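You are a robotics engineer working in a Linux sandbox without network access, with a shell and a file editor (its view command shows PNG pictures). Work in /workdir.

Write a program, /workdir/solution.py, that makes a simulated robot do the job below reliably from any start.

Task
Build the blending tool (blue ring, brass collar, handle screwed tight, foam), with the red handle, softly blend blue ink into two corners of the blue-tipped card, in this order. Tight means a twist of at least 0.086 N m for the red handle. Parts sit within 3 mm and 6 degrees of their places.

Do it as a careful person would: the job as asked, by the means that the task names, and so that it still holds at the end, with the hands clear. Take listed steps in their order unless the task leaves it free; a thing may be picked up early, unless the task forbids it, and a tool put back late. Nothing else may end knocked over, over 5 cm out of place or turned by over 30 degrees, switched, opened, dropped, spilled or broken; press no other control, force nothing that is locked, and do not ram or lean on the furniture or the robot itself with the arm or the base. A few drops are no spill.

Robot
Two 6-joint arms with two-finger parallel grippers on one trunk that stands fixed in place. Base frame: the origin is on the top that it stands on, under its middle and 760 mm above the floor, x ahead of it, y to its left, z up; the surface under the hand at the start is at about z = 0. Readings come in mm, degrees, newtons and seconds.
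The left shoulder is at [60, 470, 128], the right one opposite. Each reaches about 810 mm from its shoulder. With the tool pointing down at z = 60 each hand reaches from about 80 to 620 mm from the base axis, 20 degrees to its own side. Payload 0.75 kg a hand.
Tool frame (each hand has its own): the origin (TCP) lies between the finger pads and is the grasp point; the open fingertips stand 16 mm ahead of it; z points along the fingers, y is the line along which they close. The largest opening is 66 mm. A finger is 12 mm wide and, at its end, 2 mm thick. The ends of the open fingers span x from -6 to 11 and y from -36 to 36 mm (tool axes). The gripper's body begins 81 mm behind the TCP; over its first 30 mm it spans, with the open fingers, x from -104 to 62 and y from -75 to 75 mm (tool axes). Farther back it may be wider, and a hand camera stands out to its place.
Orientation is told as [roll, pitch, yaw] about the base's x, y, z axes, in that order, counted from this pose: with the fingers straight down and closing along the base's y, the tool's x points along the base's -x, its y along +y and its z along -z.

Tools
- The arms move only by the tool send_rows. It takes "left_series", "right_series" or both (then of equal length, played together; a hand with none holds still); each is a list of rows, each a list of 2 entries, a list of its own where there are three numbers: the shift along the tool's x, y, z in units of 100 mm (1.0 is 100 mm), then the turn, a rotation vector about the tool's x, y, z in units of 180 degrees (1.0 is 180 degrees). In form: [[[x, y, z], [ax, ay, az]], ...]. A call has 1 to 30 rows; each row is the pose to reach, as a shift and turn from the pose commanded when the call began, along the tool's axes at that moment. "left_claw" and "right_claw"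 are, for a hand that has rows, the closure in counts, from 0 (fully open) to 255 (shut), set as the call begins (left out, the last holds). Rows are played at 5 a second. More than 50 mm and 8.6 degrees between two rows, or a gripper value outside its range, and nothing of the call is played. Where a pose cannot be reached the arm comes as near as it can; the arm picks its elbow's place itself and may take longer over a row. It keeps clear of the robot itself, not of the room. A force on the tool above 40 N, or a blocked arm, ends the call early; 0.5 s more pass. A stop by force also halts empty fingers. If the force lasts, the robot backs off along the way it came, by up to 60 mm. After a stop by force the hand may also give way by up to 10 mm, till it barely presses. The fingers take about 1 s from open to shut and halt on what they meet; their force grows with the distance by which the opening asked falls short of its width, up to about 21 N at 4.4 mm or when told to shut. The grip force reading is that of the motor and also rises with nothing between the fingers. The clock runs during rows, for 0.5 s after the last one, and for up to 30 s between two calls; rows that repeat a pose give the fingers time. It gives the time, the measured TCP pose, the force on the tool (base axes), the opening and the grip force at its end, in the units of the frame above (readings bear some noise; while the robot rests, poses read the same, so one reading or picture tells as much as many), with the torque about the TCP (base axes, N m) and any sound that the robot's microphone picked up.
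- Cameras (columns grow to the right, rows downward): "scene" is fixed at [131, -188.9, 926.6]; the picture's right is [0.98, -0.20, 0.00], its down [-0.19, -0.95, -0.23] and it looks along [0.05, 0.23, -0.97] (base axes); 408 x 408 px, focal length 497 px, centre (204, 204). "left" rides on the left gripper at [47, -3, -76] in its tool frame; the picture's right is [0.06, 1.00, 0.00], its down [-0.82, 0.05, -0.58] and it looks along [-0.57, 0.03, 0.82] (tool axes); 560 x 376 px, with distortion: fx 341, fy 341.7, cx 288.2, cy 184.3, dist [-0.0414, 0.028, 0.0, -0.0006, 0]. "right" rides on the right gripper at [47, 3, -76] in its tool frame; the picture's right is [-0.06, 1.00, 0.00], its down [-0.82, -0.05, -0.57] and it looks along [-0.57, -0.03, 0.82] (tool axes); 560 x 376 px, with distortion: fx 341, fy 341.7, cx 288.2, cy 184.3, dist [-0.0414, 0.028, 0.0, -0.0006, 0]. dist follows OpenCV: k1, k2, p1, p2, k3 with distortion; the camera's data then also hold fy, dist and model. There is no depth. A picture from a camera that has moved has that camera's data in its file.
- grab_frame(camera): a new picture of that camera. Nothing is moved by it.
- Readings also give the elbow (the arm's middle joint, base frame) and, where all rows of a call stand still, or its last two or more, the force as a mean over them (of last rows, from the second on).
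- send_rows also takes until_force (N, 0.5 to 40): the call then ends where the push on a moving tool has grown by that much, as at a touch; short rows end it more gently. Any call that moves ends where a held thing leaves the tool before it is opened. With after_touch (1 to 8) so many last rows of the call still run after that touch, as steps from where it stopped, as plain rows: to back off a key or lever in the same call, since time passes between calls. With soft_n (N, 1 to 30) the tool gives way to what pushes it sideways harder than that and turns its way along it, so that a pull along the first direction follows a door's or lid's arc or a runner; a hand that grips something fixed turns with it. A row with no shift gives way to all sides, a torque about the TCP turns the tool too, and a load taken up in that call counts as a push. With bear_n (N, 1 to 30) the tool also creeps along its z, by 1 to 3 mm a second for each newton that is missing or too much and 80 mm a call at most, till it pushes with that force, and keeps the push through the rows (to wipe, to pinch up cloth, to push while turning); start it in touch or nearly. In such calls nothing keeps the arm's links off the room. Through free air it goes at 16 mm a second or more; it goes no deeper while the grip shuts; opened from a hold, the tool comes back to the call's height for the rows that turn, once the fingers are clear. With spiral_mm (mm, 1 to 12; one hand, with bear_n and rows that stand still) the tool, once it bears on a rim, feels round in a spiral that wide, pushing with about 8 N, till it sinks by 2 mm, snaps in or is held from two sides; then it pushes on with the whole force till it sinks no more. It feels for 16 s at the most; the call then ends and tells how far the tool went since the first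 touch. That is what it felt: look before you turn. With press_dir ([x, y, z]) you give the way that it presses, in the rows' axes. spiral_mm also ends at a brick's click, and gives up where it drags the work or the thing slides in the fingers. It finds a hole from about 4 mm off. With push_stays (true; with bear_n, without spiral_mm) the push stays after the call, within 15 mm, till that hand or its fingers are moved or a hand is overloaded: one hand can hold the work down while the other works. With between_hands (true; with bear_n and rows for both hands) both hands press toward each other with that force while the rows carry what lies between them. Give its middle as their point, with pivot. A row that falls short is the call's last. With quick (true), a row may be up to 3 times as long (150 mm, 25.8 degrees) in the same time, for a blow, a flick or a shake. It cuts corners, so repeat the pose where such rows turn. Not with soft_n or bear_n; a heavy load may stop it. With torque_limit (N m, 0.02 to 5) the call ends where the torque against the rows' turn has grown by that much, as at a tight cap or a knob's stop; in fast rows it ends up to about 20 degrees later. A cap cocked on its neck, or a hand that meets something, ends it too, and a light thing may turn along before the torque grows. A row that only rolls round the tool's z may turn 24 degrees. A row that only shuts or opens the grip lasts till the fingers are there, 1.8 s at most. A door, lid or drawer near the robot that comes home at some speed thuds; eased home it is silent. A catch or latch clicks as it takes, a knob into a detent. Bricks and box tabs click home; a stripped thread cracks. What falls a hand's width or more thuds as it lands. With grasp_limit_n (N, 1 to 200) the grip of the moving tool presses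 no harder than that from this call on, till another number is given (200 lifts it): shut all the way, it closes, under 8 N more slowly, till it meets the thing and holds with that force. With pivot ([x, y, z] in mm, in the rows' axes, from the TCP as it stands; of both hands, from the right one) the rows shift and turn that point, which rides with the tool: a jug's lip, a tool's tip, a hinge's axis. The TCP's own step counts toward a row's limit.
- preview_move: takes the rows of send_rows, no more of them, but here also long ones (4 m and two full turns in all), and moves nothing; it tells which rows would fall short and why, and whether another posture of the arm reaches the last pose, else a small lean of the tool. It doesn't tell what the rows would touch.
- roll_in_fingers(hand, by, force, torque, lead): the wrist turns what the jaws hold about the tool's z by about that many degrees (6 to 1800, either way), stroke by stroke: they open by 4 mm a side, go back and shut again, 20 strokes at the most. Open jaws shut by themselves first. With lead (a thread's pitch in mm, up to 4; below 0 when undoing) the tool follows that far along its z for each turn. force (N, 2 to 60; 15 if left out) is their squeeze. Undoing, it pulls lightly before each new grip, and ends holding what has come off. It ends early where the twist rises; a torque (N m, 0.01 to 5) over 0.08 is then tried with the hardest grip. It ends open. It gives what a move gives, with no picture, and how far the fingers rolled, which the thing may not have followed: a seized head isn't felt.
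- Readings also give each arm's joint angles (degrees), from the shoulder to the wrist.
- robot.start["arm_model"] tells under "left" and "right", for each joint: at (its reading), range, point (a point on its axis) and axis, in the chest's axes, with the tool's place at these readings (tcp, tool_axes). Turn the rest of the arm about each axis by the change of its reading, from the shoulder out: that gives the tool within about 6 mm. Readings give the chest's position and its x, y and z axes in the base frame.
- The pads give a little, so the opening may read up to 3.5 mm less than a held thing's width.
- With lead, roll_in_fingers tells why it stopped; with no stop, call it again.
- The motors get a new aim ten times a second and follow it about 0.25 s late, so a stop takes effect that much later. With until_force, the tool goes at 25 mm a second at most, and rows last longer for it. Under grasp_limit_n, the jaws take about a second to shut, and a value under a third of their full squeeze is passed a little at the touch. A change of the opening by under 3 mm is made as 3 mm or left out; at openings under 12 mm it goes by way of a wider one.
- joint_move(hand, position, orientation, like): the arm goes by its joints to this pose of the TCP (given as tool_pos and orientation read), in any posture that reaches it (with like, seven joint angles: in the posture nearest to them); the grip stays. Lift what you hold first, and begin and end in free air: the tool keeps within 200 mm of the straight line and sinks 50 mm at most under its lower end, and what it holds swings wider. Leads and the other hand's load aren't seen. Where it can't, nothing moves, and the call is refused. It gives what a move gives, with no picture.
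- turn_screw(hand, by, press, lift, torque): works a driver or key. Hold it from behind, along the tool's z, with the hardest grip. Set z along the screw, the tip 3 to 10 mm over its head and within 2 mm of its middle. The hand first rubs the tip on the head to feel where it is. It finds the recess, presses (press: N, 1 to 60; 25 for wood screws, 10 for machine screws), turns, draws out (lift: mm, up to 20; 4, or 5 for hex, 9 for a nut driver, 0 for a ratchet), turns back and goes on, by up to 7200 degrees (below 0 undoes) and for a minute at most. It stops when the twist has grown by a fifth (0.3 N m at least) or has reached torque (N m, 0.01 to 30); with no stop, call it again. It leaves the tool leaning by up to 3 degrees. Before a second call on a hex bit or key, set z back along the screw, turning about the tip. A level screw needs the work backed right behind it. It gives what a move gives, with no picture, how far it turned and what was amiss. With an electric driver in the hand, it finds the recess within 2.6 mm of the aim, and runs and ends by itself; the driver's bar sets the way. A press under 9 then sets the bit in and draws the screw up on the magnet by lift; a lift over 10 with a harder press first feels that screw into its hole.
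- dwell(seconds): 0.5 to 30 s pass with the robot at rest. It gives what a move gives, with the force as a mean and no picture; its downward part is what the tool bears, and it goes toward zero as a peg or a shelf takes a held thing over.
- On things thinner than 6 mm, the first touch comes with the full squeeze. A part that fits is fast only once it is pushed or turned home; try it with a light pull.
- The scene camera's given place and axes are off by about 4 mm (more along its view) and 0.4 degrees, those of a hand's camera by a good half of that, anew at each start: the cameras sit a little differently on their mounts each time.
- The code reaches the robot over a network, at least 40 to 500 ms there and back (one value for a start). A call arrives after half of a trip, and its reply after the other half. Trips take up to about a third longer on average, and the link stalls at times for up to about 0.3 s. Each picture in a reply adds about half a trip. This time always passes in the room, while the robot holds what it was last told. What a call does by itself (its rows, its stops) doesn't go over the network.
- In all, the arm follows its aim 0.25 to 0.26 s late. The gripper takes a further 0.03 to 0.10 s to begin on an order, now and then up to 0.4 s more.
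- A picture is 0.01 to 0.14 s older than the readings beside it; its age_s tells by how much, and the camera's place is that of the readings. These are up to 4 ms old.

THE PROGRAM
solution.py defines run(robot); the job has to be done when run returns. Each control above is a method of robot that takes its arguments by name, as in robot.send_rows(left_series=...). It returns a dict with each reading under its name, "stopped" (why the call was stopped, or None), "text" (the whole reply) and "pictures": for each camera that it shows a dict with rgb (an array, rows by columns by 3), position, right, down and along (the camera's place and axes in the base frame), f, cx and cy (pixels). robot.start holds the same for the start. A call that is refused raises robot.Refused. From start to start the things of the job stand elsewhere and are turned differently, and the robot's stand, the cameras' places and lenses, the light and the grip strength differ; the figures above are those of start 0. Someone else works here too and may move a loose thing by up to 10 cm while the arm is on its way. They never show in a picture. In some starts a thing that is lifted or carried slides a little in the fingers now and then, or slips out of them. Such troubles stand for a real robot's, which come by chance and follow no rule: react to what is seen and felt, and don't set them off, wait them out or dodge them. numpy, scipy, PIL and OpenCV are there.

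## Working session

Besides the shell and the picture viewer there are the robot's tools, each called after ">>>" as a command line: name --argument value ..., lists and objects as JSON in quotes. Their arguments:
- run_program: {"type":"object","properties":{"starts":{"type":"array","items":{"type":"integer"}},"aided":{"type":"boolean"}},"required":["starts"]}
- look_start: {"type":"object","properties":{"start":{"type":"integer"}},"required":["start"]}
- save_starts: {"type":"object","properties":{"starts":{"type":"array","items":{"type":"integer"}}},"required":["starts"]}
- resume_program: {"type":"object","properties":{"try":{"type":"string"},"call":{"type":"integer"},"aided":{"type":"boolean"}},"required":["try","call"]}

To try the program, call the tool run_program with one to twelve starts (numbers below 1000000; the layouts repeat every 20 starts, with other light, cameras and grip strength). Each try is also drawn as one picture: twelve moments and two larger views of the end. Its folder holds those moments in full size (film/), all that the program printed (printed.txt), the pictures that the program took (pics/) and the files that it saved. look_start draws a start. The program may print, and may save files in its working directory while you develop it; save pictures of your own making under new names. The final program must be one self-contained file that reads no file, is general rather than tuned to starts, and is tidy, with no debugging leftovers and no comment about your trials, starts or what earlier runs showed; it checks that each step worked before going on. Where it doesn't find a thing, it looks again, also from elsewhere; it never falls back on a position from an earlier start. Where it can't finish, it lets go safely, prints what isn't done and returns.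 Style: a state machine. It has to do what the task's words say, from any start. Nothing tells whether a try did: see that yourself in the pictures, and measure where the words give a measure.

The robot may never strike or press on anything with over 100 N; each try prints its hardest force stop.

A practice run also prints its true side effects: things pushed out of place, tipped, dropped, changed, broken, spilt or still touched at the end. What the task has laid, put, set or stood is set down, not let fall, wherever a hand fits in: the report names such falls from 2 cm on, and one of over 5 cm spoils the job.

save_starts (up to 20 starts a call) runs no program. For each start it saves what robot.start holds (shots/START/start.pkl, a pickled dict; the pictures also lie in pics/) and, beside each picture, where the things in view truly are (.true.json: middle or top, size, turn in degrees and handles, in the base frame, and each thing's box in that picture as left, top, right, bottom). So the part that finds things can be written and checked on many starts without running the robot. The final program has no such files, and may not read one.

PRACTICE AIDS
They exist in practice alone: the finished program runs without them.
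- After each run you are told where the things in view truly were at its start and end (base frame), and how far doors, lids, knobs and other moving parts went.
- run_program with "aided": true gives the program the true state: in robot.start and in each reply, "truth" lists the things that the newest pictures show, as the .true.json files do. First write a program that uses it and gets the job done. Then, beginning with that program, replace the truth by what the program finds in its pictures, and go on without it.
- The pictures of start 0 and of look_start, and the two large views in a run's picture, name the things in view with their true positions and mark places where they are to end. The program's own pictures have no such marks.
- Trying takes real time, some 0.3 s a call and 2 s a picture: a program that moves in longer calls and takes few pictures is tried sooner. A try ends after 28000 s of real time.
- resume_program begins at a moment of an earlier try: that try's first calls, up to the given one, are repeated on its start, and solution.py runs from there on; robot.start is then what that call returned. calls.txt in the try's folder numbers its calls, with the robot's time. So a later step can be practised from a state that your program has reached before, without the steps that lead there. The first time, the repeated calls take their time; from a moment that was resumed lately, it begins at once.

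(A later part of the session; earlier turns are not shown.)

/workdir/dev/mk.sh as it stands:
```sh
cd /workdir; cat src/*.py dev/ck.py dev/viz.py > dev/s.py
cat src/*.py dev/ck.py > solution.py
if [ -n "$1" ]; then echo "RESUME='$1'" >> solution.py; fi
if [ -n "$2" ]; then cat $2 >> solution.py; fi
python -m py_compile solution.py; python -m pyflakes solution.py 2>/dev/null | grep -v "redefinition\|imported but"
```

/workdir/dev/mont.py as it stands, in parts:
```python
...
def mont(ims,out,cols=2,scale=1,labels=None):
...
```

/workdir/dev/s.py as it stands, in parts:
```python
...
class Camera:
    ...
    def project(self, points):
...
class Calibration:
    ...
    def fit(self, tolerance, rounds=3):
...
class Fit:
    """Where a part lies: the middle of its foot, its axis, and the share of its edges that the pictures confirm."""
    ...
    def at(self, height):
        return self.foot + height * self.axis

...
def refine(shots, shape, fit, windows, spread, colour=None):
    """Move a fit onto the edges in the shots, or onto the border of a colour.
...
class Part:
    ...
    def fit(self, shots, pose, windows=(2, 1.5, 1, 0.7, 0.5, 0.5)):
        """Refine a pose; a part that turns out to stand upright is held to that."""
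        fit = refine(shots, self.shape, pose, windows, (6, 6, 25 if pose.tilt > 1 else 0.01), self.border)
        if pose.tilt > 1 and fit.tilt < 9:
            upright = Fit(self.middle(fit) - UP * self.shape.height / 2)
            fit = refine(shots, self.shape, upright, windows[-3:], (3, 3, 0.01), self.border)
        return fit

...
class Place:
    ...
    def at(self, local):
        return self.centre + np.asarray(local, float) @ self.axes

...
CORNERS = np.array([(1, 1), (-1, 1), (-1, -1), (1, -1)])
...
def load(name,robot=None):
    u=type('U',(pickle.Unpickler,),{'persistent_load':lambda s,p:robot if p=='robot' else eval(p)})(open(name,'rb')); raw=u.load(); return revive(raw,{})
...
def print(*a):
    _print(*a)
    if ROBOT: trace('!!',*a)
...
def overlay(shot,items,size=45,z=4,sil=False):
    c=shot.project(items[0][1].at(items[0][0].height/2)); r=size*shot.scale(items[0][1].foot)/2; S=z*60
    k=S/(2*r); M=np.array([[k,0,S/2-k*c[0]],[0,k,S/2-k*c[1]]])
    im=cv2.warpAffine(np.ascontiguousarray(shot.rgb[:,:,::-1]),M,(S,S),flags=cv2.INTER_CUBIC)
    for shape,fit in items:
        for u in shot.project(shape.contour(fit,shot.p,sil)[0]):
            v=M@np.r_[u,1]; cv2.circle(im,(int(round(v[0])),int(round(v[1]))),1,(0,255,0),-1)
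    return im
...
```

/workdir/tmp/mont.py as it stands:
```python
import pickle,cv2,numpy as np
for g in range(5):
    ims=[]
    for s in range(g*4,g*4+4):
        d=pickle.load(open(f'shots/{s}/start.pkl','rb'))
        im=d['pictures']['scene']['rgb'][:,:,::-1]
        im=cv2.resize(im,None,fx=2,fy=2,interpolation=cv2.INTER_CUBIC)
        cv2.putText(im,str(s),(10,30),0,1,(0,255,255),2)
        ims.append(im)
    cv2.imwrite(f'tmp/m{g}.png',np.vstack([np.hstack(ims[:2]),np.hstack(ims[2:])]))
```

```bash
cd /workdir && cat src/50_room.py dev/viz.py dev/mont.py; cat dev/e26.py; grep -n "def shift" -A8 dev/ebase.py
```

```text
# ---------------------------------------------------------------- flat things: board, card and ink pad

class Slab:
    """A flat, oblong thing. Its coloured outline reaches from the level `foot` up to `top`."""

    def __init__(self, name, size, colour, foot, top):
        self.name, self.colour, self.foot, self.top = name, colour, foot, top
        self.half, self.height = np.array(size[:2]) / 2, size[2]

    def track(self, shots, place, windows=(14, 10, 6, 3, 2, 1.5)):
        """Move a place onto the border of the slab's colour."""
        ticks = np.linspace(-0.9, 0.9, 21)
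        flat = np.array([(t, side) for t in ticks for side in (-1, 1)] + [(side, t) for t in ticks for side in (-1, 1)])
        for window in windows:
            H, g, agree, seen = np.diag([0.01, 0.01, 20.0]), np.zeros(3), 0.0, 0
            for shot in shots:
                points, outs = place.at(flat * self.half), np.trunc(flat) @ place.axes
                points[:, 2] = np.where(((shot.p - points) * outs).sum(1) > 0, self.foot, self.top)
                shown = shot.shows(points)
                if not shown.any():
                    continue
                points, outs, uv = points[shown], outs[shown], shot.project(points[shown])
                offset, strength = edge_offsets(shot, uv, (shot.project(points + 0.5 * outs) - uv), 2 * window, self.colour)
                offset = offset / 2
                J = np.c_[outs[:, :2], np.cross(points - place.centre, outs)[:, 2]]
                weight = strength / (1 + (offset / (0.5 * window)) ** 2)
                H, g = H + J.T @ (J * weight[:, None]), g + J.T @ (weight * offset)
                agree, seen = agree + (strength * (np.abs(offset) < 2.0)).sum(), seen + len(uv)
            step = np.linalg.solve(H, g)
            place = Place(self, place.centre + [step[0], step[1], 0], place.yaw + math.degrees(step[2]),
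                          agree / max(seen, 0.4 * len(flat)))
        return place

    def find(self, shots):
        """Places of slabs like this one in the shots, the clearest first."""
        mask = (top_view(shots, self.colour, self.top)[0] > 0.5).astype(np.uint8)
        places = []
        for contour in cv2.findContours(cv2.morphologyEx(mask, cv2.MORPH_OPEN, np.ones((5, 5))),
                                        cv2.RETR_EXTERNAL, cv2.CHAIN_APPROX_SIMPLE)[0]:
            centre, sides, yaw = cv2.minAreaRect(contour)
            if 0.5 < cv2.contourArea(contour) * CELL ** 2 / (4 * self.half.prod()) < 1.6:
                place = Place(self, at_height(GRID_ORIGIN + CELL * np.array(centre), self.top), yaw + 90 * (sides[1] > sides[0]))
                place = self.track(shots, place)
                inner = place.at(np.random.default_rng(0).uniform(-0.8, 0.8, (60, 2)) * self.half)
                filled = on_grid(mask.astype(np.float32), inner).mean()
                places.append(Place(self, place.centre, place.yaw, place.support * min(1.0, filled / 0.75)))
        return sorted((place for place in places if place.support > 0.45), key=lambda place: -place.support)


class Place:
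    """Where a slab lies, and the share of its edges that the pictures confirm."""

    def __init__(self, slab, centre, yaw, support=0.0):
        self.slab, self.centre, self.yaw, self.support = slab, centre, yaw, support
        self.axes = np.array([heading(yaw), heading(yaw + 90)])

    def at(self, local):
        return self.centre + np.asarray(local, float) @ self.axes

    def beyond(self, points):
        """How far points lie outside the slab's edges, seen from above."""
        past = np.abs((points - self.centre) @ self.axes.T) - self.slab.half
        return gap_of(past[..., 0], past[..., 1])


def on_grid(image, points):
    return sample(image, (points[:, :2] - GRID_ORIGIN) / CELL)


FELT, FRAME = Slab("parts board", (99, 99, BOARD_TOP), "felt", BOARD_TOP, BOARD_TOP), 5.5
CARD = Slab("blue-tipped card", (139.7, 108, 0.5), "white", 0.0, 0.5)
PAD = Slab("open ink pad", (94, 66, 15), "black", 0.0, 5.0)
CORNERS = np.array([(1, 1), (-1, 1), (-1, -1), (1, -1)])


def corner_tints(shots, card):
    """How blue each corner of the card is (log of blue over red, counted from the card's white); NaN if unseen."""
    def blueness(shot, local):
        points = card.at(local)
        colour = sample(shot.colour, shot.project(points))
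        good = shot.shows(points) & (colour[:, 0] > 0.25) & (colour[:, 1] < -0.12)
        return -(colour[good, 1] + colour[good, 2]), good.mean()

    inset = np.array([(a, b) for a in range(3, 17) for b in range(3, 17) if a + b <= 21])
    middle = np.array([(a, b) for a in range(-66, 67, 4) for b in range(-50, 51, 4)])
    tints = np.full((len(shots), 4), np.nan)
    for row, shot in zip(tints, shots):
        white, share = blueness(shot, middle)
        for k, corner in enumerate(CORNERS if share > 0.25 else []):
            blue, share = blueness(shot, corner * (CARD.half - inset))
            if share > 0.7:
                row[k] = blue.mean() - np.percentile(white, 35)
    return np.array([max((tint for tint in column if tint == tint), default=np.nan) for column in tints.T])


# ---------------------------------------------------------------- the room

class Room:
    """What is known of the table: the job's things at their places, and where other things stand."""
    LOW, HIGH = 35.0, 55.0

    def __init__(self):
        self.floor = np.zeros(GRID_SHAPE, bool)
        self.fits, self.places, self.foreign = {}, {}, None

    def chart(self, shots):
        share, count = top_view(shots, "table", 0.0)
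        self.floor = np.where(count > 0.5, share > 0.62, self.floor)
        self.foreign = None

    def note(self, part, fit):
        """Enter a part's place; the cells that it hides count as bare."""
        self.fits[part] = fit
        outline = (part.shape.skin(fit, 11)[:, :2] - GRID_ORIGIN) / CELL
        self.floor |= cv2.fillConvexPoly(np.zeros(GRID_SHAPE, np.uint8), cv2.convexHull(outline.astype(np.int32)), 1) > 0
        self.foreign = None

    def note_slab(self, place):
        self.places[place.slab] = place
        self.floor |= place.beyond(np.dstack([GRID, np.zeros(GRID_SHAPE)])) < (FRAME + 9 if place.slab is FELT else 3)
        self.foreign = None

    def foreign_maps(self):
        """Distances from other things; slim ones are taken to be low, broad ones high."""
        if self.foreign is None:
            self.foreign, taken = [], 1 - self.floor.astype(np.uint8)
            for steps, height in ((((cv2.MORPH_OPEN, 3), (cv2.MORPH_CLOSE, 11)), self.LOW), (((cv2.MORPH_OPEN, 31),), self.HIGH)):
                for step, size in steps:
                    taken = cv2.morphologyEx(taken, step, cv2.getStructuringElement(cv2.MORPH_ELLIPSE, (size, size)))
                away, within = (cv2.distanceTransform(mask, cv2.DIST_L2, 3) for mask in (1 - taken, taken))
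                self.foreign.append((CELL * (away - within), height))
        return self.foreign

    def known_gaps(self, points, without=None):
        """The distances of a cloud of points from each known thing."""
        x, y, z = points.T
        radius, from_arms = np.hypot(x, y), np.hypot(x - 50, np.abs(y) - 470)
        gaps = [radius.min() - 35, gap_of(radius - 52, z - 35).min(), gap_of(from_arms - 110, z - 100).min()]
        for slab, place in self.places.items():
            if slab is not CARD:
                gaps.append(gap_of(place.beyond(points) - FRAME * (slab is FELT), z - slab.height).min())
        for part, fit in self.fits.items():
            if part is not without:
                gaps.append(part.shape.distance(fit, points))
        return np.array(gaps)

    def foreign_gaps(self, points):
        return np.array([gap_of(on_grid(away, points), points[:, 2] - height).min() for away, height in self.foreign_maps()])

    def gap(self, points, without=None):
        return min(self.known_gaps(points, without).min(), self.foreign_gaps(points).min())

    def ease(self, points, without=None, enough=12.0):
        """How roomy it is for a cloud of points: 0 at best, below -100 where it meets a known thing."""
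        known = self.known_gaps(points, without)
        return ((np.minimum(known, enough) - enough).sum() + 200 * min(known.min(), 0) - 100 * (known.min() < 0)
                + (np.clip(self.foreign_gaps(points), -enough, enough) - enough).sum())

    def level(self, point):
        """The height of the ground under a point."""
        return BOARD_TOP if FELT in self.places and self.places[FELT].beyond(point) < FRAME else 0.0
from mont import mont
def overlay(shot,items,size=45,z=4,sil=False):
    c=shot.project(items[0][1].at(items[0][0].height/2)); r=size*shot.scale(items[0][1].foot)/2; S=z*60
    k=S/(2*r); M=np.array([[k,0,S/2-k*c[0]],[0,k,S/2-k*c[1]]])
    im=cv2.warpAffine(np.ascontiguousarray(shot.rgb[:,:,::-1]),M,(S,S),flags=cv2.INTER_CUBIC)
    for shape,fit in items:
        for u in shot.project(shape.contour(fit,shot.p,sil)[0]):
            v=M@np.r_[u,1]; cv2.circle(im,(int(round(v[0])),int(round(v[1]))),1,(0,255,0),-1)
    return im
def replay(run,ncal=8):
    import pickle
    L=pickle.load(open(f'runs/{run}/log.pkl','rb'))
    class Rb: start=L[0][2]
    arms=[Arm(Rb,'left'),Arm(Rb,'right')]; A=dict(left=arms[0],right=arms[1]); V={'left':[],'right':[]}; T={}; cal=None
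    for n,kw,o in L:
        for t in o.get('truth',[]): T.setdefault(t['name'],t)
        if 'left_tool_pos' in o:
            for a in arms:a.read(o)
        if n=='start': continue
        for c,p in o.get('pictures',{}).items():
            if c=='scene': cal=cal or Calibration(arms,p)
            else: v=View(p,A[c],A[c].q.copy()); v.width=A[c].width; V[c].append(v)
    return L,A,V,T,cal
def scatter(x,y,c=None,title='',S=340):
    im=np.full((S,S,3),255,np.uint8); x0,x1,y0,y1=x.min(),x.max(),y.min(),y.max(); f=lambda a,b:(int(10+(a-x0)/(x1-x0)*(S-20)),int(S-10-(b-y0)/(y1-y0)*(S-30)))
    cv2.line(im,f(x0,0),f(x1,0),(200,200,200)); cv2.line(im,f(0,y0),f(0,y1),(200,200,200))
    for k in range(len(x)): cv2.circle(im,f(x[k],y[k]),2,(0,0,0) if c is None else c[k],-1)
    cv2.putText(im,'%s x%.2f..%.2f y%.2f..%.2f'%(title,x0,x1,y0,y1),(4,12),0,.42,(0,0,0)); return im
import sys,cv2,numpy as np,os
def mont(ims,out,cols=2,scale=1,labels=None):
    ims=[cv2.resize(i,None,fx=scale,fy=scale,interpolation=cv2.INTER_CUBIC if scale>1 else cv2.INTER_AREA) if scale!=1 else i.copy() for i in ims]
    H=max(i.shape[0] for i in ims);W=max(i.shape[1] for i in ims)
    rows=(len(ims)+cols-1)//cols
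    M=np.zeros((rows*H,cols*W,3),np.uint8)
    for k,i in enumerate(ims):
        if i.ndim==2: i=cv2.cvtColor(i,cv2.COLOR_GRAY2BGR)
        i=np.ascontiguousarray(i)
        if labels: cv2.putText(i,str(labels[k]),(4,14),0,0.45,(0,255,255),1)
        M[k//cols*H:k//cols*H+i.shape[0],k%cols*W:k%cols*W+i.shape[1]]=i
    cv2.imwrite(out,M)
if __name__=='__main__':
    out,cols,scale=sys.argv[1],int(sys.argv[2]),float(sys.argv[3])
    fs=sys.argv[4:]
    mont([cv2.imread(f) for f in fs],out,cols,scale,[os.path.basename(f) for f in fs])

def tq(a): return np.round(a.reply[a.hand+'_ft_force'],1)
def card(robot): return robot.T['white card with a blue corner']['own_corners']
def resync(L): L.aim=L.q+L.lag.mean(0); L.aim[1:3]=L.q[1:3]+L.lag[0,1:3]
def zrow(z): return [[0,0,z/100],[0,0,0]]
def tap(robot,L,p,Q,F=3):
    L.move(p+[0,0,35],Q,step=12); L.move(p+[0,0,12],Q,step=5); L.send([L.aim+shift(L,[0,0,-2])],1)
    L.read(robot.send_rows(left_series=[zrow(k) for k in range(1,21)]+[zrow(-15),zrow(-30),zrow(-30)],until_force=F,after_touch=3)); resync(L)
    L.move(p+[0,0,45],Q,step=10)

def probe(L,p,Q,step=1.5):
    L.move(p+[0,0,25],Q); L.move(p+[0,0,5],Q,step=6); out=[]; z=L.pose()[0][2]; stuck=0
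    for k in range(14):
        L.send([L.aim+shift(L,[0,0,-step])],1); now=L.pose()[0][2]; out.append((now-p[2],tq(L)[2]))
        stuck=stuck+1 if z-now<.45*step else 0; z=now
        if stuck==2: break
    print(np.array(out).T); L.move(at_height(p,z+12),Q,step=4); return out[-2][0]+p[2]
def spot(k):
    u,v=(k*0.7548777+.5)%1,(k*0.5698403+.5)%1
    d=-5+33*u**1.3; return d,(2*v-1)*(5+.7*max(d,0))
def brush(L,spots,Q,d):
    q=L.q; path=[]; last=L.pose()[0]
    for k,p in enumerate(spots):
        u=Q[:,1]*(-1)**k; a=p-7*u+[0,0,7]; n=max(2,math.ceil(norm(a-last)/12))
        for x in [last+(a-last)*j/n for j in range(1,n+1)]+[p+s*u+z*UP for s,z in((-6,3),(-4,-d),(0,-d),(4,-d),(6,3),(7,7))]:
            q=L.solve(x,Q,q); path.append(q)
        last=x
        if k%2: L.follow(path,free=False,rest=1); path=[]; q=L.q
def main(robot):
    L,R,cal,loc=restore(robot,'030_start0/ck_atpad'); Q0=tool_pose(0)
    pad=np.array([267+4,321+8,15.])-Q0@loc
    for i,taps,d in((3,2,1.5),(0,1,3)):
        C=np.array(card(robot)); Q=tool_pose(bearing(C[i]-L.shoulder)); o=np.array([4,8,.5])-Q@loc
        L.move(at_height(C[i]+o,110),Q,step=15); z=probe(L,C[i]+o,Q); L.move(at_height(C[i]+o,110),Q,step=15); print(card(robot))
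        for j in range(taps): L.move(pad+[0,0,50],Q0,step=15); tap(robot,L,pad,Q0)
        for k in range(4):
            C=np.array(card(robot)); c=at_height(C[i]+o,z); inw=unit(unit(C[i-1]-C[i])+unit(C[(i+1)%4]-C[i]))
            S=[c+a*inw+b*np.cross(UP,inw) for a,b in map(spot,range(6*k,6*k+6))]
            L.move(S[0]+[0,0,50],Q,step=15); L.move(S[0]+[0,0,15],Q,step=10); brush(L,S,Q,d)
            side=np.sign(inw@Q[:,1]); L.move(at_height(c+20*inw-55*side*Q[:,1],130),Q,step=15); shoot(L); print(np.array(card(robot))[:,:2].ravel(),robot.T['wooden head']['tilt'])
    L.move([330,330,120],Q0,step=15); R.claw(0); R.move([290,90,130],tool_pose(90,10)); shoot(R)
61:def shift(a,d):
62-    J=a.chain.jacobian(a.q); return np.linalg.solve(J,np.r_[d,0,0,0])
63-def twist(robot,a,n=6):
64-    v=[]
65-    for k in range(n):
66-        o=robot.dwell(seconds=.5); v.append([read_rotation(o['right_orientation'])[:,2]@o['right_moment'],read_rotation(o['left_orientation'])[:,0]@o['left_moment']])
67-    return np.round(np.mean(v,0),3).tolist(),np.round(np.std(v,0),3).tolist()
68-def with_roll(a,p,Q,deg):
69-    q=a.posture(p,Q); return Q@turn([0,0,math.radians(deg)-q[5]])
```

```bash
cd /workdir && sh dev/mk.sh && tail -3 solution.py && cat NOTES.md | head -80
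```

```text
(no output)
```

```bash
cd /workdir && tail -3 solution.py; wc -l solution.py; python -c "import solution"
```

```text
        else: job=Job(robot)
        job.run(); trace('== end call',robot.n)
    finally: dump('log.pkl',robot.log)
1936 solution.py
```

>>> run_program --starts '[20]' --aided true

```text
start 20: the program ran to its end; ended at 814 s after 453 calls; force stops 0; side effects: none; picture: runs/042_start20/film.png
truly, at the start (base frame, mm): wooden head middle [345.0, -118.0, 22.0], turned -4.0 degrees; blue ring middle [258.0, -61.0, 4.0], turned 131.0 degrees; brass collar middle [419.0, -17.0, 4.0], turned -79.0 degrees; fresh foam disc middle [260.0, -131.0, 12.0], turned -83.0 degrees; red handle middle [184.0, -60.0, 9.0], turned 156.0 degrees; white card with a blue corner middle [289.0, 177.0, 1.0], its own corners [[220.0, 231.0, 0.0], [219.0, 123.0, 0.0], [359.0, 122.0, 0.0], [359.0, 230.0, 0.0]], 100% lying open; heat tool switch middle [355.0, -386.0, 55.0], turned to -12.0 degrees (shut -12.0, open 12.0); blue foam pad middle [342.0, 99.0, 19.0], turned -84.0 degrees; blending tool for blue ink middle [303.0, 94.0, 13.0], turned -84.0 degrees; rubber roller middle [335.0, -270.0, 16.0], turned to 1.8 degrees (shut 0.0, open 360.0); craft heat tool middle [296.0, -385.0, 25.0], turned -90.0 degrees; flower stamp middle [505.0, -270.0, 12.0], turned -80.0 degrees; black ink pad lid middle [504.0, 35.0, 12.0], turned -106.0 degrees; black ink pad middle [504.0, 35.0, 8.0], turned -106.0 degrees; star stamp middle [505.0, -190.0, 12.0], turned -117.0 degrees; ink roller middle [267.0, -270.0, 7.0], turned -90.0 degrees
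truly, at the end (base frame, mm): wooden head middle [277.0, -19.0, 28.0], turned -19.0 degrees; blue ring middle [277.0, -19.0, 29.0], turned 18.0 degrees; brass collar middle [276.0, -19.0, 37.0], turned -150.0 degrees; fresh foam disc middle [278.0, -19.0, 3.0], turned -78.0 degrees; red handle middle [277.0, -19.0, 69.0], turned -29.0 degrees; white card with a blue corner middle [289.0, 177.0, 1.0], its own corners [[220.0, 231.0, 0.0], [219.0, 123.0, 0.0], [359.0, 122.0, 0.0], [359.0, 230.0, 0.0]], 100% lying open; embosser lever middle [268.0, -590.0, 115.0], turned to -0.0 degrees (shut 0.0, open 33.0); heat tool switch middle [355.0, -386.0, 55.0], turned to -12.0 degrees (shut -12.0, open 12.0); craft heat tool middle [296.0, -385.0, 25.0], turned -90.0 degrees; embosser die middle [310.0, -590.0, 23.0], slid to -0.0 (shut 0.0, open 8.0); seal embosser middle [287.0, -590.0, 43.0], turned -90.0 degrees; rubber roller middle [335.0, -270.0, 16.0], turned to 1.8 degrees (shut 0.0, open 360.0); ink roller middle [267.0, -270.0, 7.0], turned -90.0 degrees; craft heat tool cord middle [521.0, -447.0, 8.0]; sponge middle [530.0, -610.0, 16.0]; yellow ink pad lid middle [504.0, 282.0, 12.0], turned -97.0 degrees
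truly, parts that move: heat tool switch turns from -12 (shut) to 12 (open) degrees: -12 at the start, -12 to -12 on the way, -12 at the end; rubber roller turns from 0 (shut) to 360 (open) degrees: 1.8 at the start, 1.8 to 1.8 on the way, 1.8 at the end; mister trigger turns from 0 (shut) to 22 (open) degrees: -0 at the start, -0 to -0 on the way, -0 at the end; embosser lever turns from 0 (shut) to 33 (open) degrees: -0 at the start, -0 to -0 on the way, -0 at the end; embosser die slides from 0 (shut) to 8 (open) mm: -0 at the start, -0 to -0 on the way, -0 at the end
solution.py:1043: RuntimeWarning: overflow encountered in multiply
  self.foreign.append((CELL * (away - within), height))
Trouble with the blue ring: the blue ring is no longer where it was
solution.py:639: RuntimeWarning: invalid value encountered in scalar divide
  n_radial, n_axial = (h1 - h0) / length, (r0 - r1) / length
The job is done.
```

```bash
cd /workdir && ls runs/042_start20 && cat runs/042_start20/trace.txt
```

```text
calls.txt
ck126.pkl
ck131.pkl
ck172.pkl
ck177.pkl
ck258.pkl
ck321.pkl
ck402.pkl
ck407.pkl
ck446.pkl
ck451.pkl
ck55.pkl
ck60.pkl
ck73.pkl
ck78.pkl
film
film.png
log.pkl
pics
printed.txt
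solution.py
trace.txt
== CALIBRATE call 0 t0 head[345,-118,22]t0y-4 ring[258,-61,4]t0y131 llar[419,-17,4]t0y-79 ndle[184,-60,9]t89y156 disc[260,-131,12]t180y-83
right [1 1 1 1 1 1 1 1 1 1 1 1] [-0.    0.36  0.32  1.42 -2.73 -2.02]
left [1 1 1 1 1 1 1 1 1 1 1] [ 0.    0.43  0.16  2.06  0.31 -2.84]
== SURVEY call 55 t121 head[345,-118,22]t0y-4 ring[258,-61,4]t0y131 llar[419,-17,4]t0y-79 ndle[184,-60,9]t89y156 disc[260,-131,12]t180y-83
{'wooden head': ([ 348.36, -117.68,   -0.44]), 'blue ring': ([260.87, -61.15,   0.07]), 'brass collar': ([421.68, -16.19,   0.14]), 'red handle': ([176.38, -86.84,  11.36]), 'foam': ([ 263.17, -131.57,    9.05])}
== INSPECT call 55 t121 head[345,-118,22]t0y-4 ring[258,-61,4]t0y131 llar[419,-17,4]t0y-79 ndle[184,-60,9]t89y156 disc[260,-131,12]t180y-83
examine [ 348.36 -117.68   21.06] [('wooden head', ([ 348.12, -118.04,    0.11]), 0, 0.86), ('head with the ring', ([ 348.14, -118.08,   -0.07]), 0, 0.17)] #0
== RING call 60 t142 head[345,-118,22]t0y-4 ring[258,-61,4]t0y131 llar[419,-17,4]t0y-79 ndle[184,-60,9]t89y156 disc[260,-131,12]t180y-83
examine [260.87 -61.15   4.07] [('blue ring', ([260.82, -61.26,   0.14]), 0, 0.87)] #1
grasp blue ring -0.00 (([262.32, -58.66,  17.64]), ([ 0.,  0., -1.]), 39.0)
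last look blue ring [-0.37 -0.07 -0.  ] 0.00 #2
!! Trouble with the blue ring: the blue ring is no longer where it was
== INSPECT call 73 t163 head[345,-118,22]t0y-4 ring[342,-30,4]t0y130 llar[419,-17,4]t0y-79 ndle[184,-60,9]t89y156 disc[260,-131,12]t180y-83
examine [ 348.12 -118.04   21.61] [('wooden head', ([ 348.41, -118.14,   -0.14]), 0, 0.87), ('head with the ring', ([ 348.41, -118.15,   -0.25]), 0, 0.17)] #3
== RING call 78 t171 head[345,-118,22]t0y-4 ring[342,-30,4]t0y130 llar[419,-17,4]t0y-79 ndle[184,-60,9]t89y156 disc[260,-131,12]t180y-83
examine [260.82 -61.26   4.14] [('blue ring', ([344.  , -29.97,   0.47]), 0, 0.7)] #4
examine [344.   -29.97   4.47] [('blue ring', ([344.46, -29.43,  -0.72]), 0, 0.87)] #5
grasp blue ring -0.04 (([345.24, -26.54,  16.78]), ([ 0.,  0., -1.]), 39.0)
last look blue ring [0.06 0.08 0.04] 0.89 #6
at [ 0.55 -1.34  0.19]
width 23.80
grip blue ring [ 3.61  0.   17.47] [ 0.  0. -1.] (([ 3.5 ,  0.31, 17.47]), ([ 0.,  0., -1.]), 0.23) (([ 1.85, -0.96, 15.77]), ([ 0.29,  0.02, -0.96]), 0.78) 23.80 #7
stud [-0.24 -0.12 -0.  ] 0.89 #8
over False [1.03 1.96 0.47]
height 37.64 [0.28 0.   0.21]
seat 21.05
== INSPECT call 126 t243 head[347,-117,22]t0y-11 ring[347,-117,23]t0y27 llar[419,-17,4]t0y-79 ndle[184,-60,9]t89y156 disc[260,-131,12]t180y-83
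examine [ 349.34 -116.69   21.5 ] [('wooden head', ([ 350.3, -117.2,   -0.7]), 0, 0.22), ('head with the ring', ([ 350.29, -117.22,   -0.44]), 0, 0.84), ('head with the collar', ([ 350.3 , -117.21,   -0.65]), 0, 0.18)] #9
== COLLAR call 131 t252 head[347,-117,22]t0y-11 ring[347,-117,23]t0y27 llar[419,-17,4]t0y-79 ndle[184,-60,9]t89y156 disc[260,-131,12]t180y-83
examine [421.68 -16.19   4.14] [('brass collar', ([421.63, -16.15,   0.66]), 0, 0.89)] #10
grasp brass collar -4.41 (([418.63, -16.15,  18.16]), ([ 0.,  0., -1.]), 33.0)
last look brass collar [0.44 0.03 0.01] 0.87 #11
at [ 0.87 -3.55  0.37]
width 17.50
grip brass collar [ 2.96  0.   14.13] [-0.  0. -1.] (([ 3.84, -0.87, 14.15]), ([-0.,  0., -1.]), 0.61) (([ 2.6 , -1.11, 17.51]), ([ 0.  ,  0.02, -1.  ]), 0.72) 17.20 #12
stud [-0.18  0.34  0.  ] 0.89 #13
over False [0.47 0.58 0.18]
height 38.31 [0.98 0.   0.29]
seat 30.13
== INSPECT call 172 t315 head[346,-117,22]t0y-11 ring[346,-116,23]t0y27 llar[347,-117,31]t0y-142 ndle[184,-60,9]t89y156 disc[260,-131,12]t180y-83
examine [ 350.7  -116.43   21.5 ] [('head with the ring', ([ 349.  , -116.2 ,   -0.62]), 0, 0.2), ('head with the collar', ([ 349.16, -116.32,   -0.54]), 0, 0.72), ('tool', ([ 349.12, -116.26,   -0.91]), 0, 0.17)] #14
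== STAND call 177 t324 head[346,-117,22]t0y-11 ring[346,-116,23]t0y27 llar[347,-117,31]t0y-142 ndle[184,-60,9]t89y156 disc[260,-131,12]t180y-83
examine [186.36 -60.79   9.07] [('red handle', ([174.45, -85.68,   8.08]), 87, 0.81)] #15
grasp red handle -4.38 (([196.46, -41.15,  17.68]), ([-0.19, -0.38, -0.91]), 34)
last look red handle [-0.44 -0.42 -0.01] 0.87 #16
at [ 0.51 -0.06  0.1 ]
width 17.20
grip red handle [39.62  0.   30.2 ] [-0.88  0.   -0.47] (([39.36, -0.84, 30.09]), ([-0.88,  0.  , -0.47]), 0.59) (([39.04, -0.71, 31.1 ]), ([-0.9 , -0.01, -0.44]), 0.64) 17.20 #17
put red handle -1.20 [206.52 -44.63  48.9 ] [-0.76  0.44 -0.47] tilt 0.00
sunk True [ 1.1  -1.72  0.4 ]
examine [200.74 -39.    26.29] [('red handle', ([200.35, -40.06,   0.24]), 0, 0.83)] #18
grasp red handle -0.04 (([199.85, -39.2 ,  19.24]), ([ 0.,  0., -1.]), 34)
last look red handle [ 0.3   0.08 -0.01] 0.81 #19
at [ 0.43 -0.5   0.27]
width 16.20
grip red handle [ 2.43  0.   19.64] [-0.   -0.01 -1.  ] (([ 1.14, -0.9 , 19.66]), ([-0.  , -0.01, -1.  ]), 0.56) (([ 1.33, -0.87, 18.95]), ([ 0.01, -0.01, -1.  ]), 0.56) 16.20 #20
stud [-0.11 -0.17  0.  ] 0.74 #21
over True [0.29 0.45 0.16]
height 42.91 [1.34 0.   0.68]
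grip red handle [ 1.14 -0.9  19.66] [-0.   -0.01 -1.  ] (([ 0.76, -0.73, 19.65]), ([-0.  , -0.01, -1.  ]), 0.47) (([ 0.81, -1.05, 19.53]), ([ 0.  ,  0.01, -1.  ]), 0.53) 16.20 #22
stud [0.3  0.62 0.  ] 0.76 #23
over True [0.26 0.57 0.14]
height 42.54 [ 0.76 -0.    0.45]
grip red handle [ 0.76 -0.73 19.65] [-0.   -0.01 -1.  ] (([ 0.77, -0.74, 19.65]), ([-0.  , -0.01, -1.  ]), 0.47) (([ 0.76, -1.05, 19.73]), ([-0.  ,  0.01, -1.  ]), 0.53) 16.20 #24
stud [0.01 0.39 0.  ] 0.76 #25
over True [ 0.2  -0.26  0.27]
height 38.20 [0.64 0.   0.32]
== SCREW call 258 t451 head[346,-116,22]t2y-11 ring[346,-116,23]t2y27 llar[346,-117,31]t2y-142 ndle[347,-117,67]t2y-4 disc[260,-131,12]t180y-83
stroke 0.78 [ 0.8  -1.67 56.04] 16.20
stroke 1.67 [ 0.1   0.86 55.65] 16.20
stroke 2.56 [ 0.69  0.25 55.57] 16.50
stroke 3.45 [ 0.8   0.63 53.57] 16.50
stroke 4.34 [ 1.71  0.83 54.3 ] 16.50
stroke 5.23 [ 0.52  1.23 54.12] 16.50
== TIGHTEN call 321 t614 head[348,-111,22]t0y-103 ring[348,-111,23]t0y-66 llar[347,-111,31]t0y126 ndle[348,-111,63]t0y-86 disc[260,-131,12]t180y-83
examine [ 349.43 -114.77   45.5 ] [('tool', ([ 350.52, -111.25,   -0.93]), 0, 0.74)] #26
grasp tool -0.06 (([ 351.52, -111.25,   53.07]), ([ 0.,  0., -1.]), 34)
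last look tool [ 0.13  0.07 -0.  ] 0.71 #27
at [ 0.98 -0.61  0.37]
width 16.50
stayed 0.23
grip tool [ 0.4   0.   54.81] [ 0. -0. -1.] (([-0.06, -0.78, 54.82]), ([ 0., -0., -1.]), 0.77) (([-0.57, -1.35, 54.32]), ([ 0.03,  0.03, -1.  ]), 0.77) 16.50 #28
[-0.02 -0.04  0.02  0.05  0.04  0.04  0.02 -0.02  0.02 -0.    0.06  0.02  0.07 -0.    0.01]
head seen [4.75 9.07 0.71] [-0.06 -0.1  -0.08] [0.37, 0.45, 0.34, 0.25] #29
[0.11 0.13 0.05 0.14 0.24 0.24 0.27 0.2  0.27 0.22 0.26 0.09 0.13 0.12 0.08]
twist 0.15 15.50 29.70
put tool -0.03 [259.54 -39.2   54.81] [ 0. -0. -1.] tilt 0.00
sunk True [ 1.81 -2.45  0.56]
== INSPECT call 402 t726 head[269,-31,22]t0y-17 ring[269,-31,23]t0y20 llar[268,-31,31]t0y-149 ndle[269,-31,63]t0y-27 disc[260,-131,12]t180y-83
examine [260.65 -38.22  43.05] [('tool', ([271.19, -31.51,  -0.53]), 0, 0.74), ('tool with the foam', ([271.31, -31.52,  -1.26]), 0, 0.49)] #30
== FOAM call 407 t734 head[269,-31,22]t0y-17 ring[269,-31,23]t0y20 llar[268,-31,31]t0y-149 ndle[269,-31,63]t0y-27 disc[260,-131,12]t180y-83
examine [ 263.17 -131.57   11.85] [('foam', ([ 262.86, -131.99,    9.26]), 0, 0.92)] #31
grasp tool -0.03 (([272.05, -31.01,  53.47]), ([ 0.,  0., -1.]), 34)
last look tool [ 0.41 -0.07 -0.01] 0.76 #32
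at [ 0.76 -1.05  0.43]
width 16.50
grip tool [ 0.31  0.   53.14] [ 0. -0. -1.] (([ 0.25, -0.86, 53.17]), ([ 0., -0., -1.]), 0.77) (([-0.53, -0.92, 53.26]), ([ 0.03,  0.  , -1.  ]), 0.79) 16.50 #33
grip tool [ 0.25 -0.86 53.17] [ 0. -0. -1.] (([ 0.26, -0.82, 53.19]), ([ 0., -0., -1.]), 0.78) (([-0.24, -0.93, 53.01]), ([ 0.02,  0.  , -1.  ]), 0.83) 16.50 #34
foam seen [ 0.42  0.11 -0.  ] 0.80 #35
foam touch True [ 1.7  -0.6   0.59]
put tool with the foam -0.00 [279.76 -19.97  58.79] [ 0.    0.01 -1.  ] tilt 0.00
sunk True [ 0.77 -0.85  0.22]
== INSPECT call 446 t798 head[277,-19,28]t0y-19 ring[277,-19,29]t0y18 llar[276,-19,37]t0y-150 ndle[277,-19,69]t0y-29 disc[278,-19,3]t180y-78
examine [280.05 -19.2   47.45] [('tool with the foam', ([279.53, -19.86,  -0.21]), 0, 0.72)] #36
== HAND_OVER call 451 t806 head[277,-19,28]t0y-19 ring[277,-19,29]t0y18 llar[276,-19,37]t0y-150 ndle[277,-19,69]t0y-29 disc[278,-19,3]t180y-78
!! The job is done.
== end call 453
```

View /workdir/runs/042_start20/film.png

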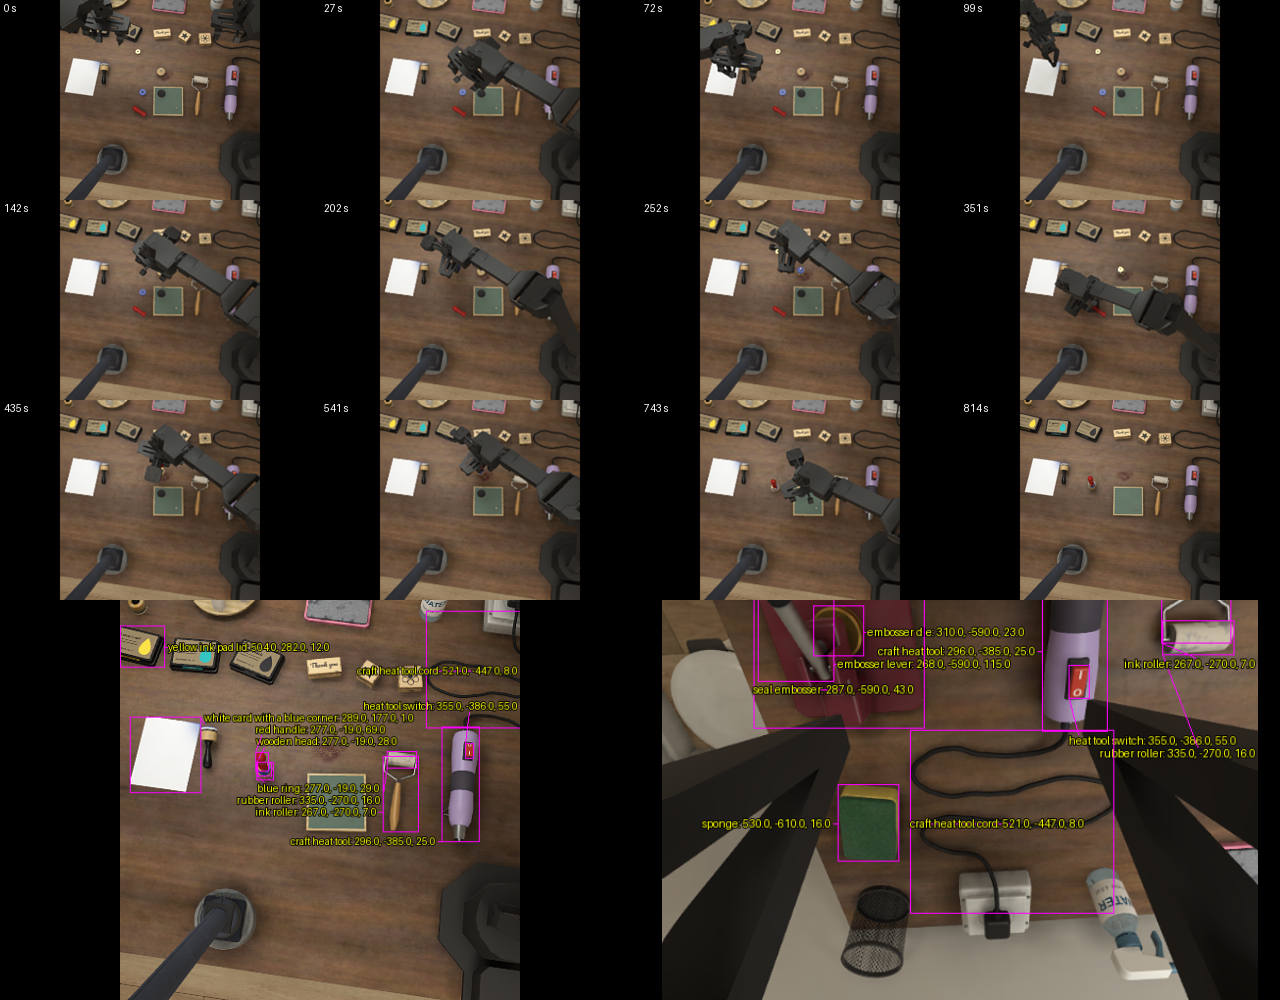

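```bash
cd /workdir && cat > dev/v.py <<'EOF'
# usage: python dev/v.py run idx[,idx..] [size]
import sys; sys.path.insert(0,'/workdir/dev')
from s import *
import glob
run=glob.glob(f'/workdir/runs/{sys.argv[1]}*')[0]
L=load(run+'/log.pkl'); size=float(sys.argv[3]) if len(sys.argv)>3 else 0
ims=[];lab=[]
for k in map(int,sys.argv[2].split(',')):
    line,(shots,part,fit)=L[k]
    for s in (shots if isinstance(shots,list) else [shots]):
        if isinstance(part,Slab):
            im=np.ascontiguousarray(s.rgb[:,:,::-1]); cv2.polylines(im,[s.project(fit.at(CORNERS*part.half)).astype(np.int32)],True,(0,255,0),1); ims.append(im)
        elif size<0: ims.append(np.ascontiguousarray(s.rgb[:,:,::-1]))
        else: ims.append(overlay(s,[(part.shape,fit)],size or max(45,part.shape.height*1.3),5))
        lab.append(f'#{k}')
mont(ims,'/workdir/tmp/v.png',min(len(ims),4 if ims[0].shape[1]<400 else 2),1,lab)
EOF
python dev/v.py 042 7,12,20,22,28,29,33
```

```text
(no output)
```

View /workdir/tmp/v.png

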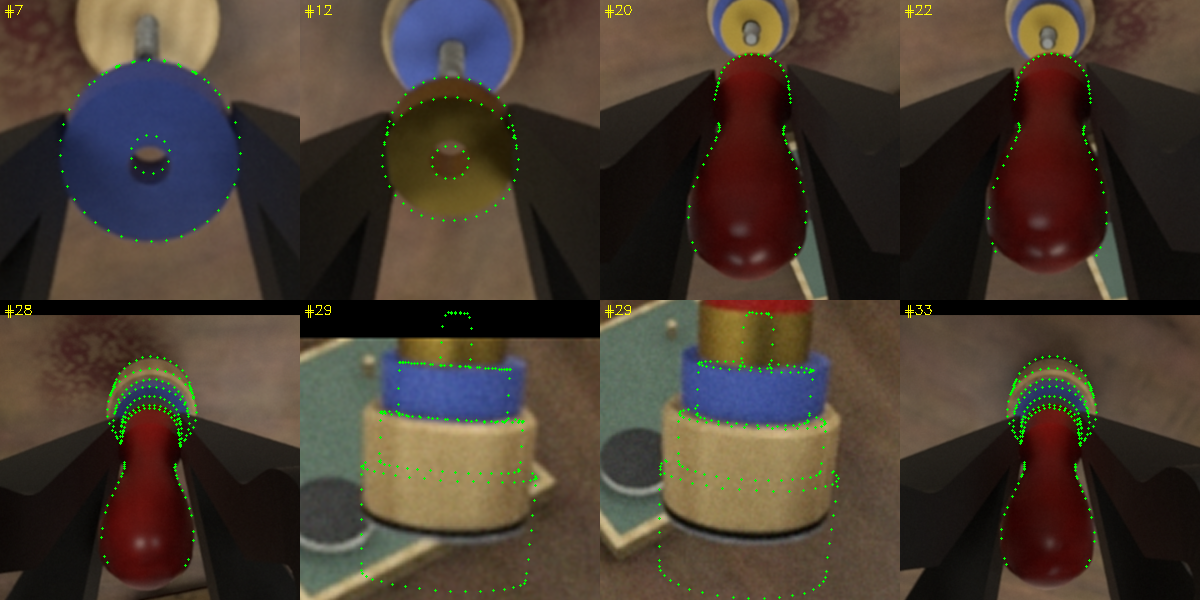

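```bash
cd /workdir && cat > tmp/t5.py <<'EOF'
import sys; sys.path.insert(0,'/workdir/dev')
from s import *
L=load('runs/042_start20/log.pkl')
ims=[]
for k,f0 in((7,[3.6,0,17.5]),(12,[3,0,14.1])):
    line,(s,part,fit)=L[k]; p,R=s.tool
    for z in range(13,23):
        best=None
        for dx in(-2,-1,0,1):
            g=Fit(p+R@[f0[0]+dx,-.9,z],-R[:,2]); f=refine([s],part.shape,g,(1.5,1,.7,.5),(2,.1,.01))
            if best is None or f.support>best.support: best=f
        print(k,z,R.T@(best.foot-p),round(best.support,2))
        if z in(15,18): ims.append(overlay(s,[(part.shape,best)],40,5))
line,(shots,part,fit)=L[29]
for d in range(0,20,2):
    f=refine(shots,part.shape,Fit(fit.at(d),fit.axis),(2,1.5,1,.7,.5),(5,5,3)); print(d,f.foot-fit.foot,f.axis,round(f.support,2))
    if d==10: ims+=[overlay(s,[(part.shape,f)],56,5) for s in shots]
mont(ims,'tmp/v.png',4)
EOF
python tmp/t5.py
```

```text
7 13 [ 4.32 -0.74 13.01] 0.5
7 14 [ 3.13 -0.92 14.04] 0.6
7 15 [ 2.78 -1.   15.04] 0.71
7 16 [ 2.37 -1.   16.03] 0.79
7 17 [ 1.97 -1.   16.99] 0.8
7 18 [ 1.59 -0.99 17.96] 0.73
7 19 [ 1.3  -0.98 18.97] 0.61
7 20 [ 0.99 -1.04 19.97] 0.52
7 21 [ 0.76 -1.12 20.98] 0.47
7 22 [ 2.91 -0.96 22.  ] 0.32
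12 13 [ 4.19 -0.81 13.01] 0.55
12 14 [ 3.86 -0.86 14.02] 0.62
12 15 [ 3.5  -0.91 15.01] 0.65
12 16 [ 3.15 -0.95 16.01] 0.7
12 17 [ 2.81 -0.97 17.01] 0.72
12 18 [ 2.43 -0.97 17.99] 0.73
12 19 [ 2.06 -0.95 18.98] 0.7
12 20 [ 1.74 -0.95 20.  ] 0.64
12 21 [ 1.4  -0.99 21.  ] 0.6
12 22 [ 1.05 -1.03 22.  ] 0.57
0 [-0.02  0.24  0.17] [-0.31 -0.54  0.78] 0.44
2 [-3.33 -5.6  -2.86] [-0.25 -0.45  0.85] 0.22
4 [-3.09 -5.6  -0.48] [-0.29 -0.5   0.81] 0.21
6 [-3.43 -6.08  2.2 ] [-0.3  -0.53  0.8 ] 0.3
8 [-4.29 -7.26  3.9 ] [-0.29 -0.53  0.8 ] 0.65
10 [-5.48 -9.42  3.52] [-0.28 -0.5   0.82] 0.53
12 [-4.93 -8.62  5.61] [-0.3  -0.54  0.79] 0.39
14 [-5.56 -9.93  8.7 ] [-0.29 -0.51  0.81] 0.28
16 [ -6.6  -11.67  10.54] [-0.3  -0.52  0.8 ] 0.43
18 [ -6.55 -11.65  11.65] [-0.31 -0.53  0.79] 0.33
```

View /workdir/tmp/v.png

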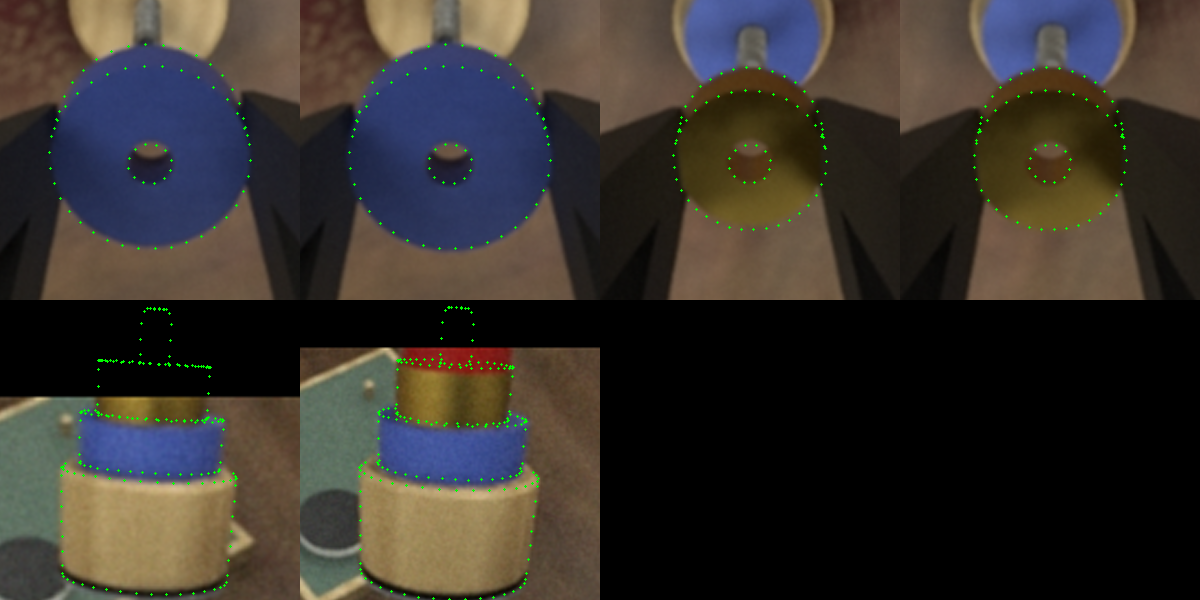

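```bash
cd /workdir && sed -n 215,260p runs/042_start20/calls.txt | cut -c1-200
```

```text
215 392.1 s send_rows
216 392.1 s grab_frame
217 396.0 s send_rows
218 397.4 s send_rows
219 398.8 s send_rows
220 401.2 s send_rows
221 403.0 s send_rows
222 407.2 s send_rows
223 407.3 s grab_frame
224 409.1 s send_rows
225 410.7 s send_rows
226 412.1 s send_rows
227 413.5 s send_rows
228 414.9 s send_rows
229 416.2 s send_rows
230 417.6 s send_rows
231 418.6 s send_rows
232 419.6 s send_rows
233 420.6 s send_rows
234 421.5 s send_rows
235 423.7 s send_rows
236 423.8 s grab_frame
237 425.7 s send_rows
238 427.5 s send_rows
239 428.5 s send_rows
240 429.4 s send_rows
241 430.4 s send_rows
242 431.4 s send_rows
243 432.4 s send_rows
244 434.6 s send_rows
245 434.7 s grab_frame
246 436.6 s send_rows
247 438.2 s send_rows
248 439.6 s send_rows
249 440.9 s send_rows
250 442.3 s send_rows
251 443.7 s send_rows
252 445.1 s send_rows
253 446.1 s send_rows
254 447.1 s send_rows
255 448.0 s send_rows
256 449.0 s send_rows
257 450.0 s send_rows
258 451.0 s send_rows
259 455.7 s send_rows
260 459.5 s send_rows
```

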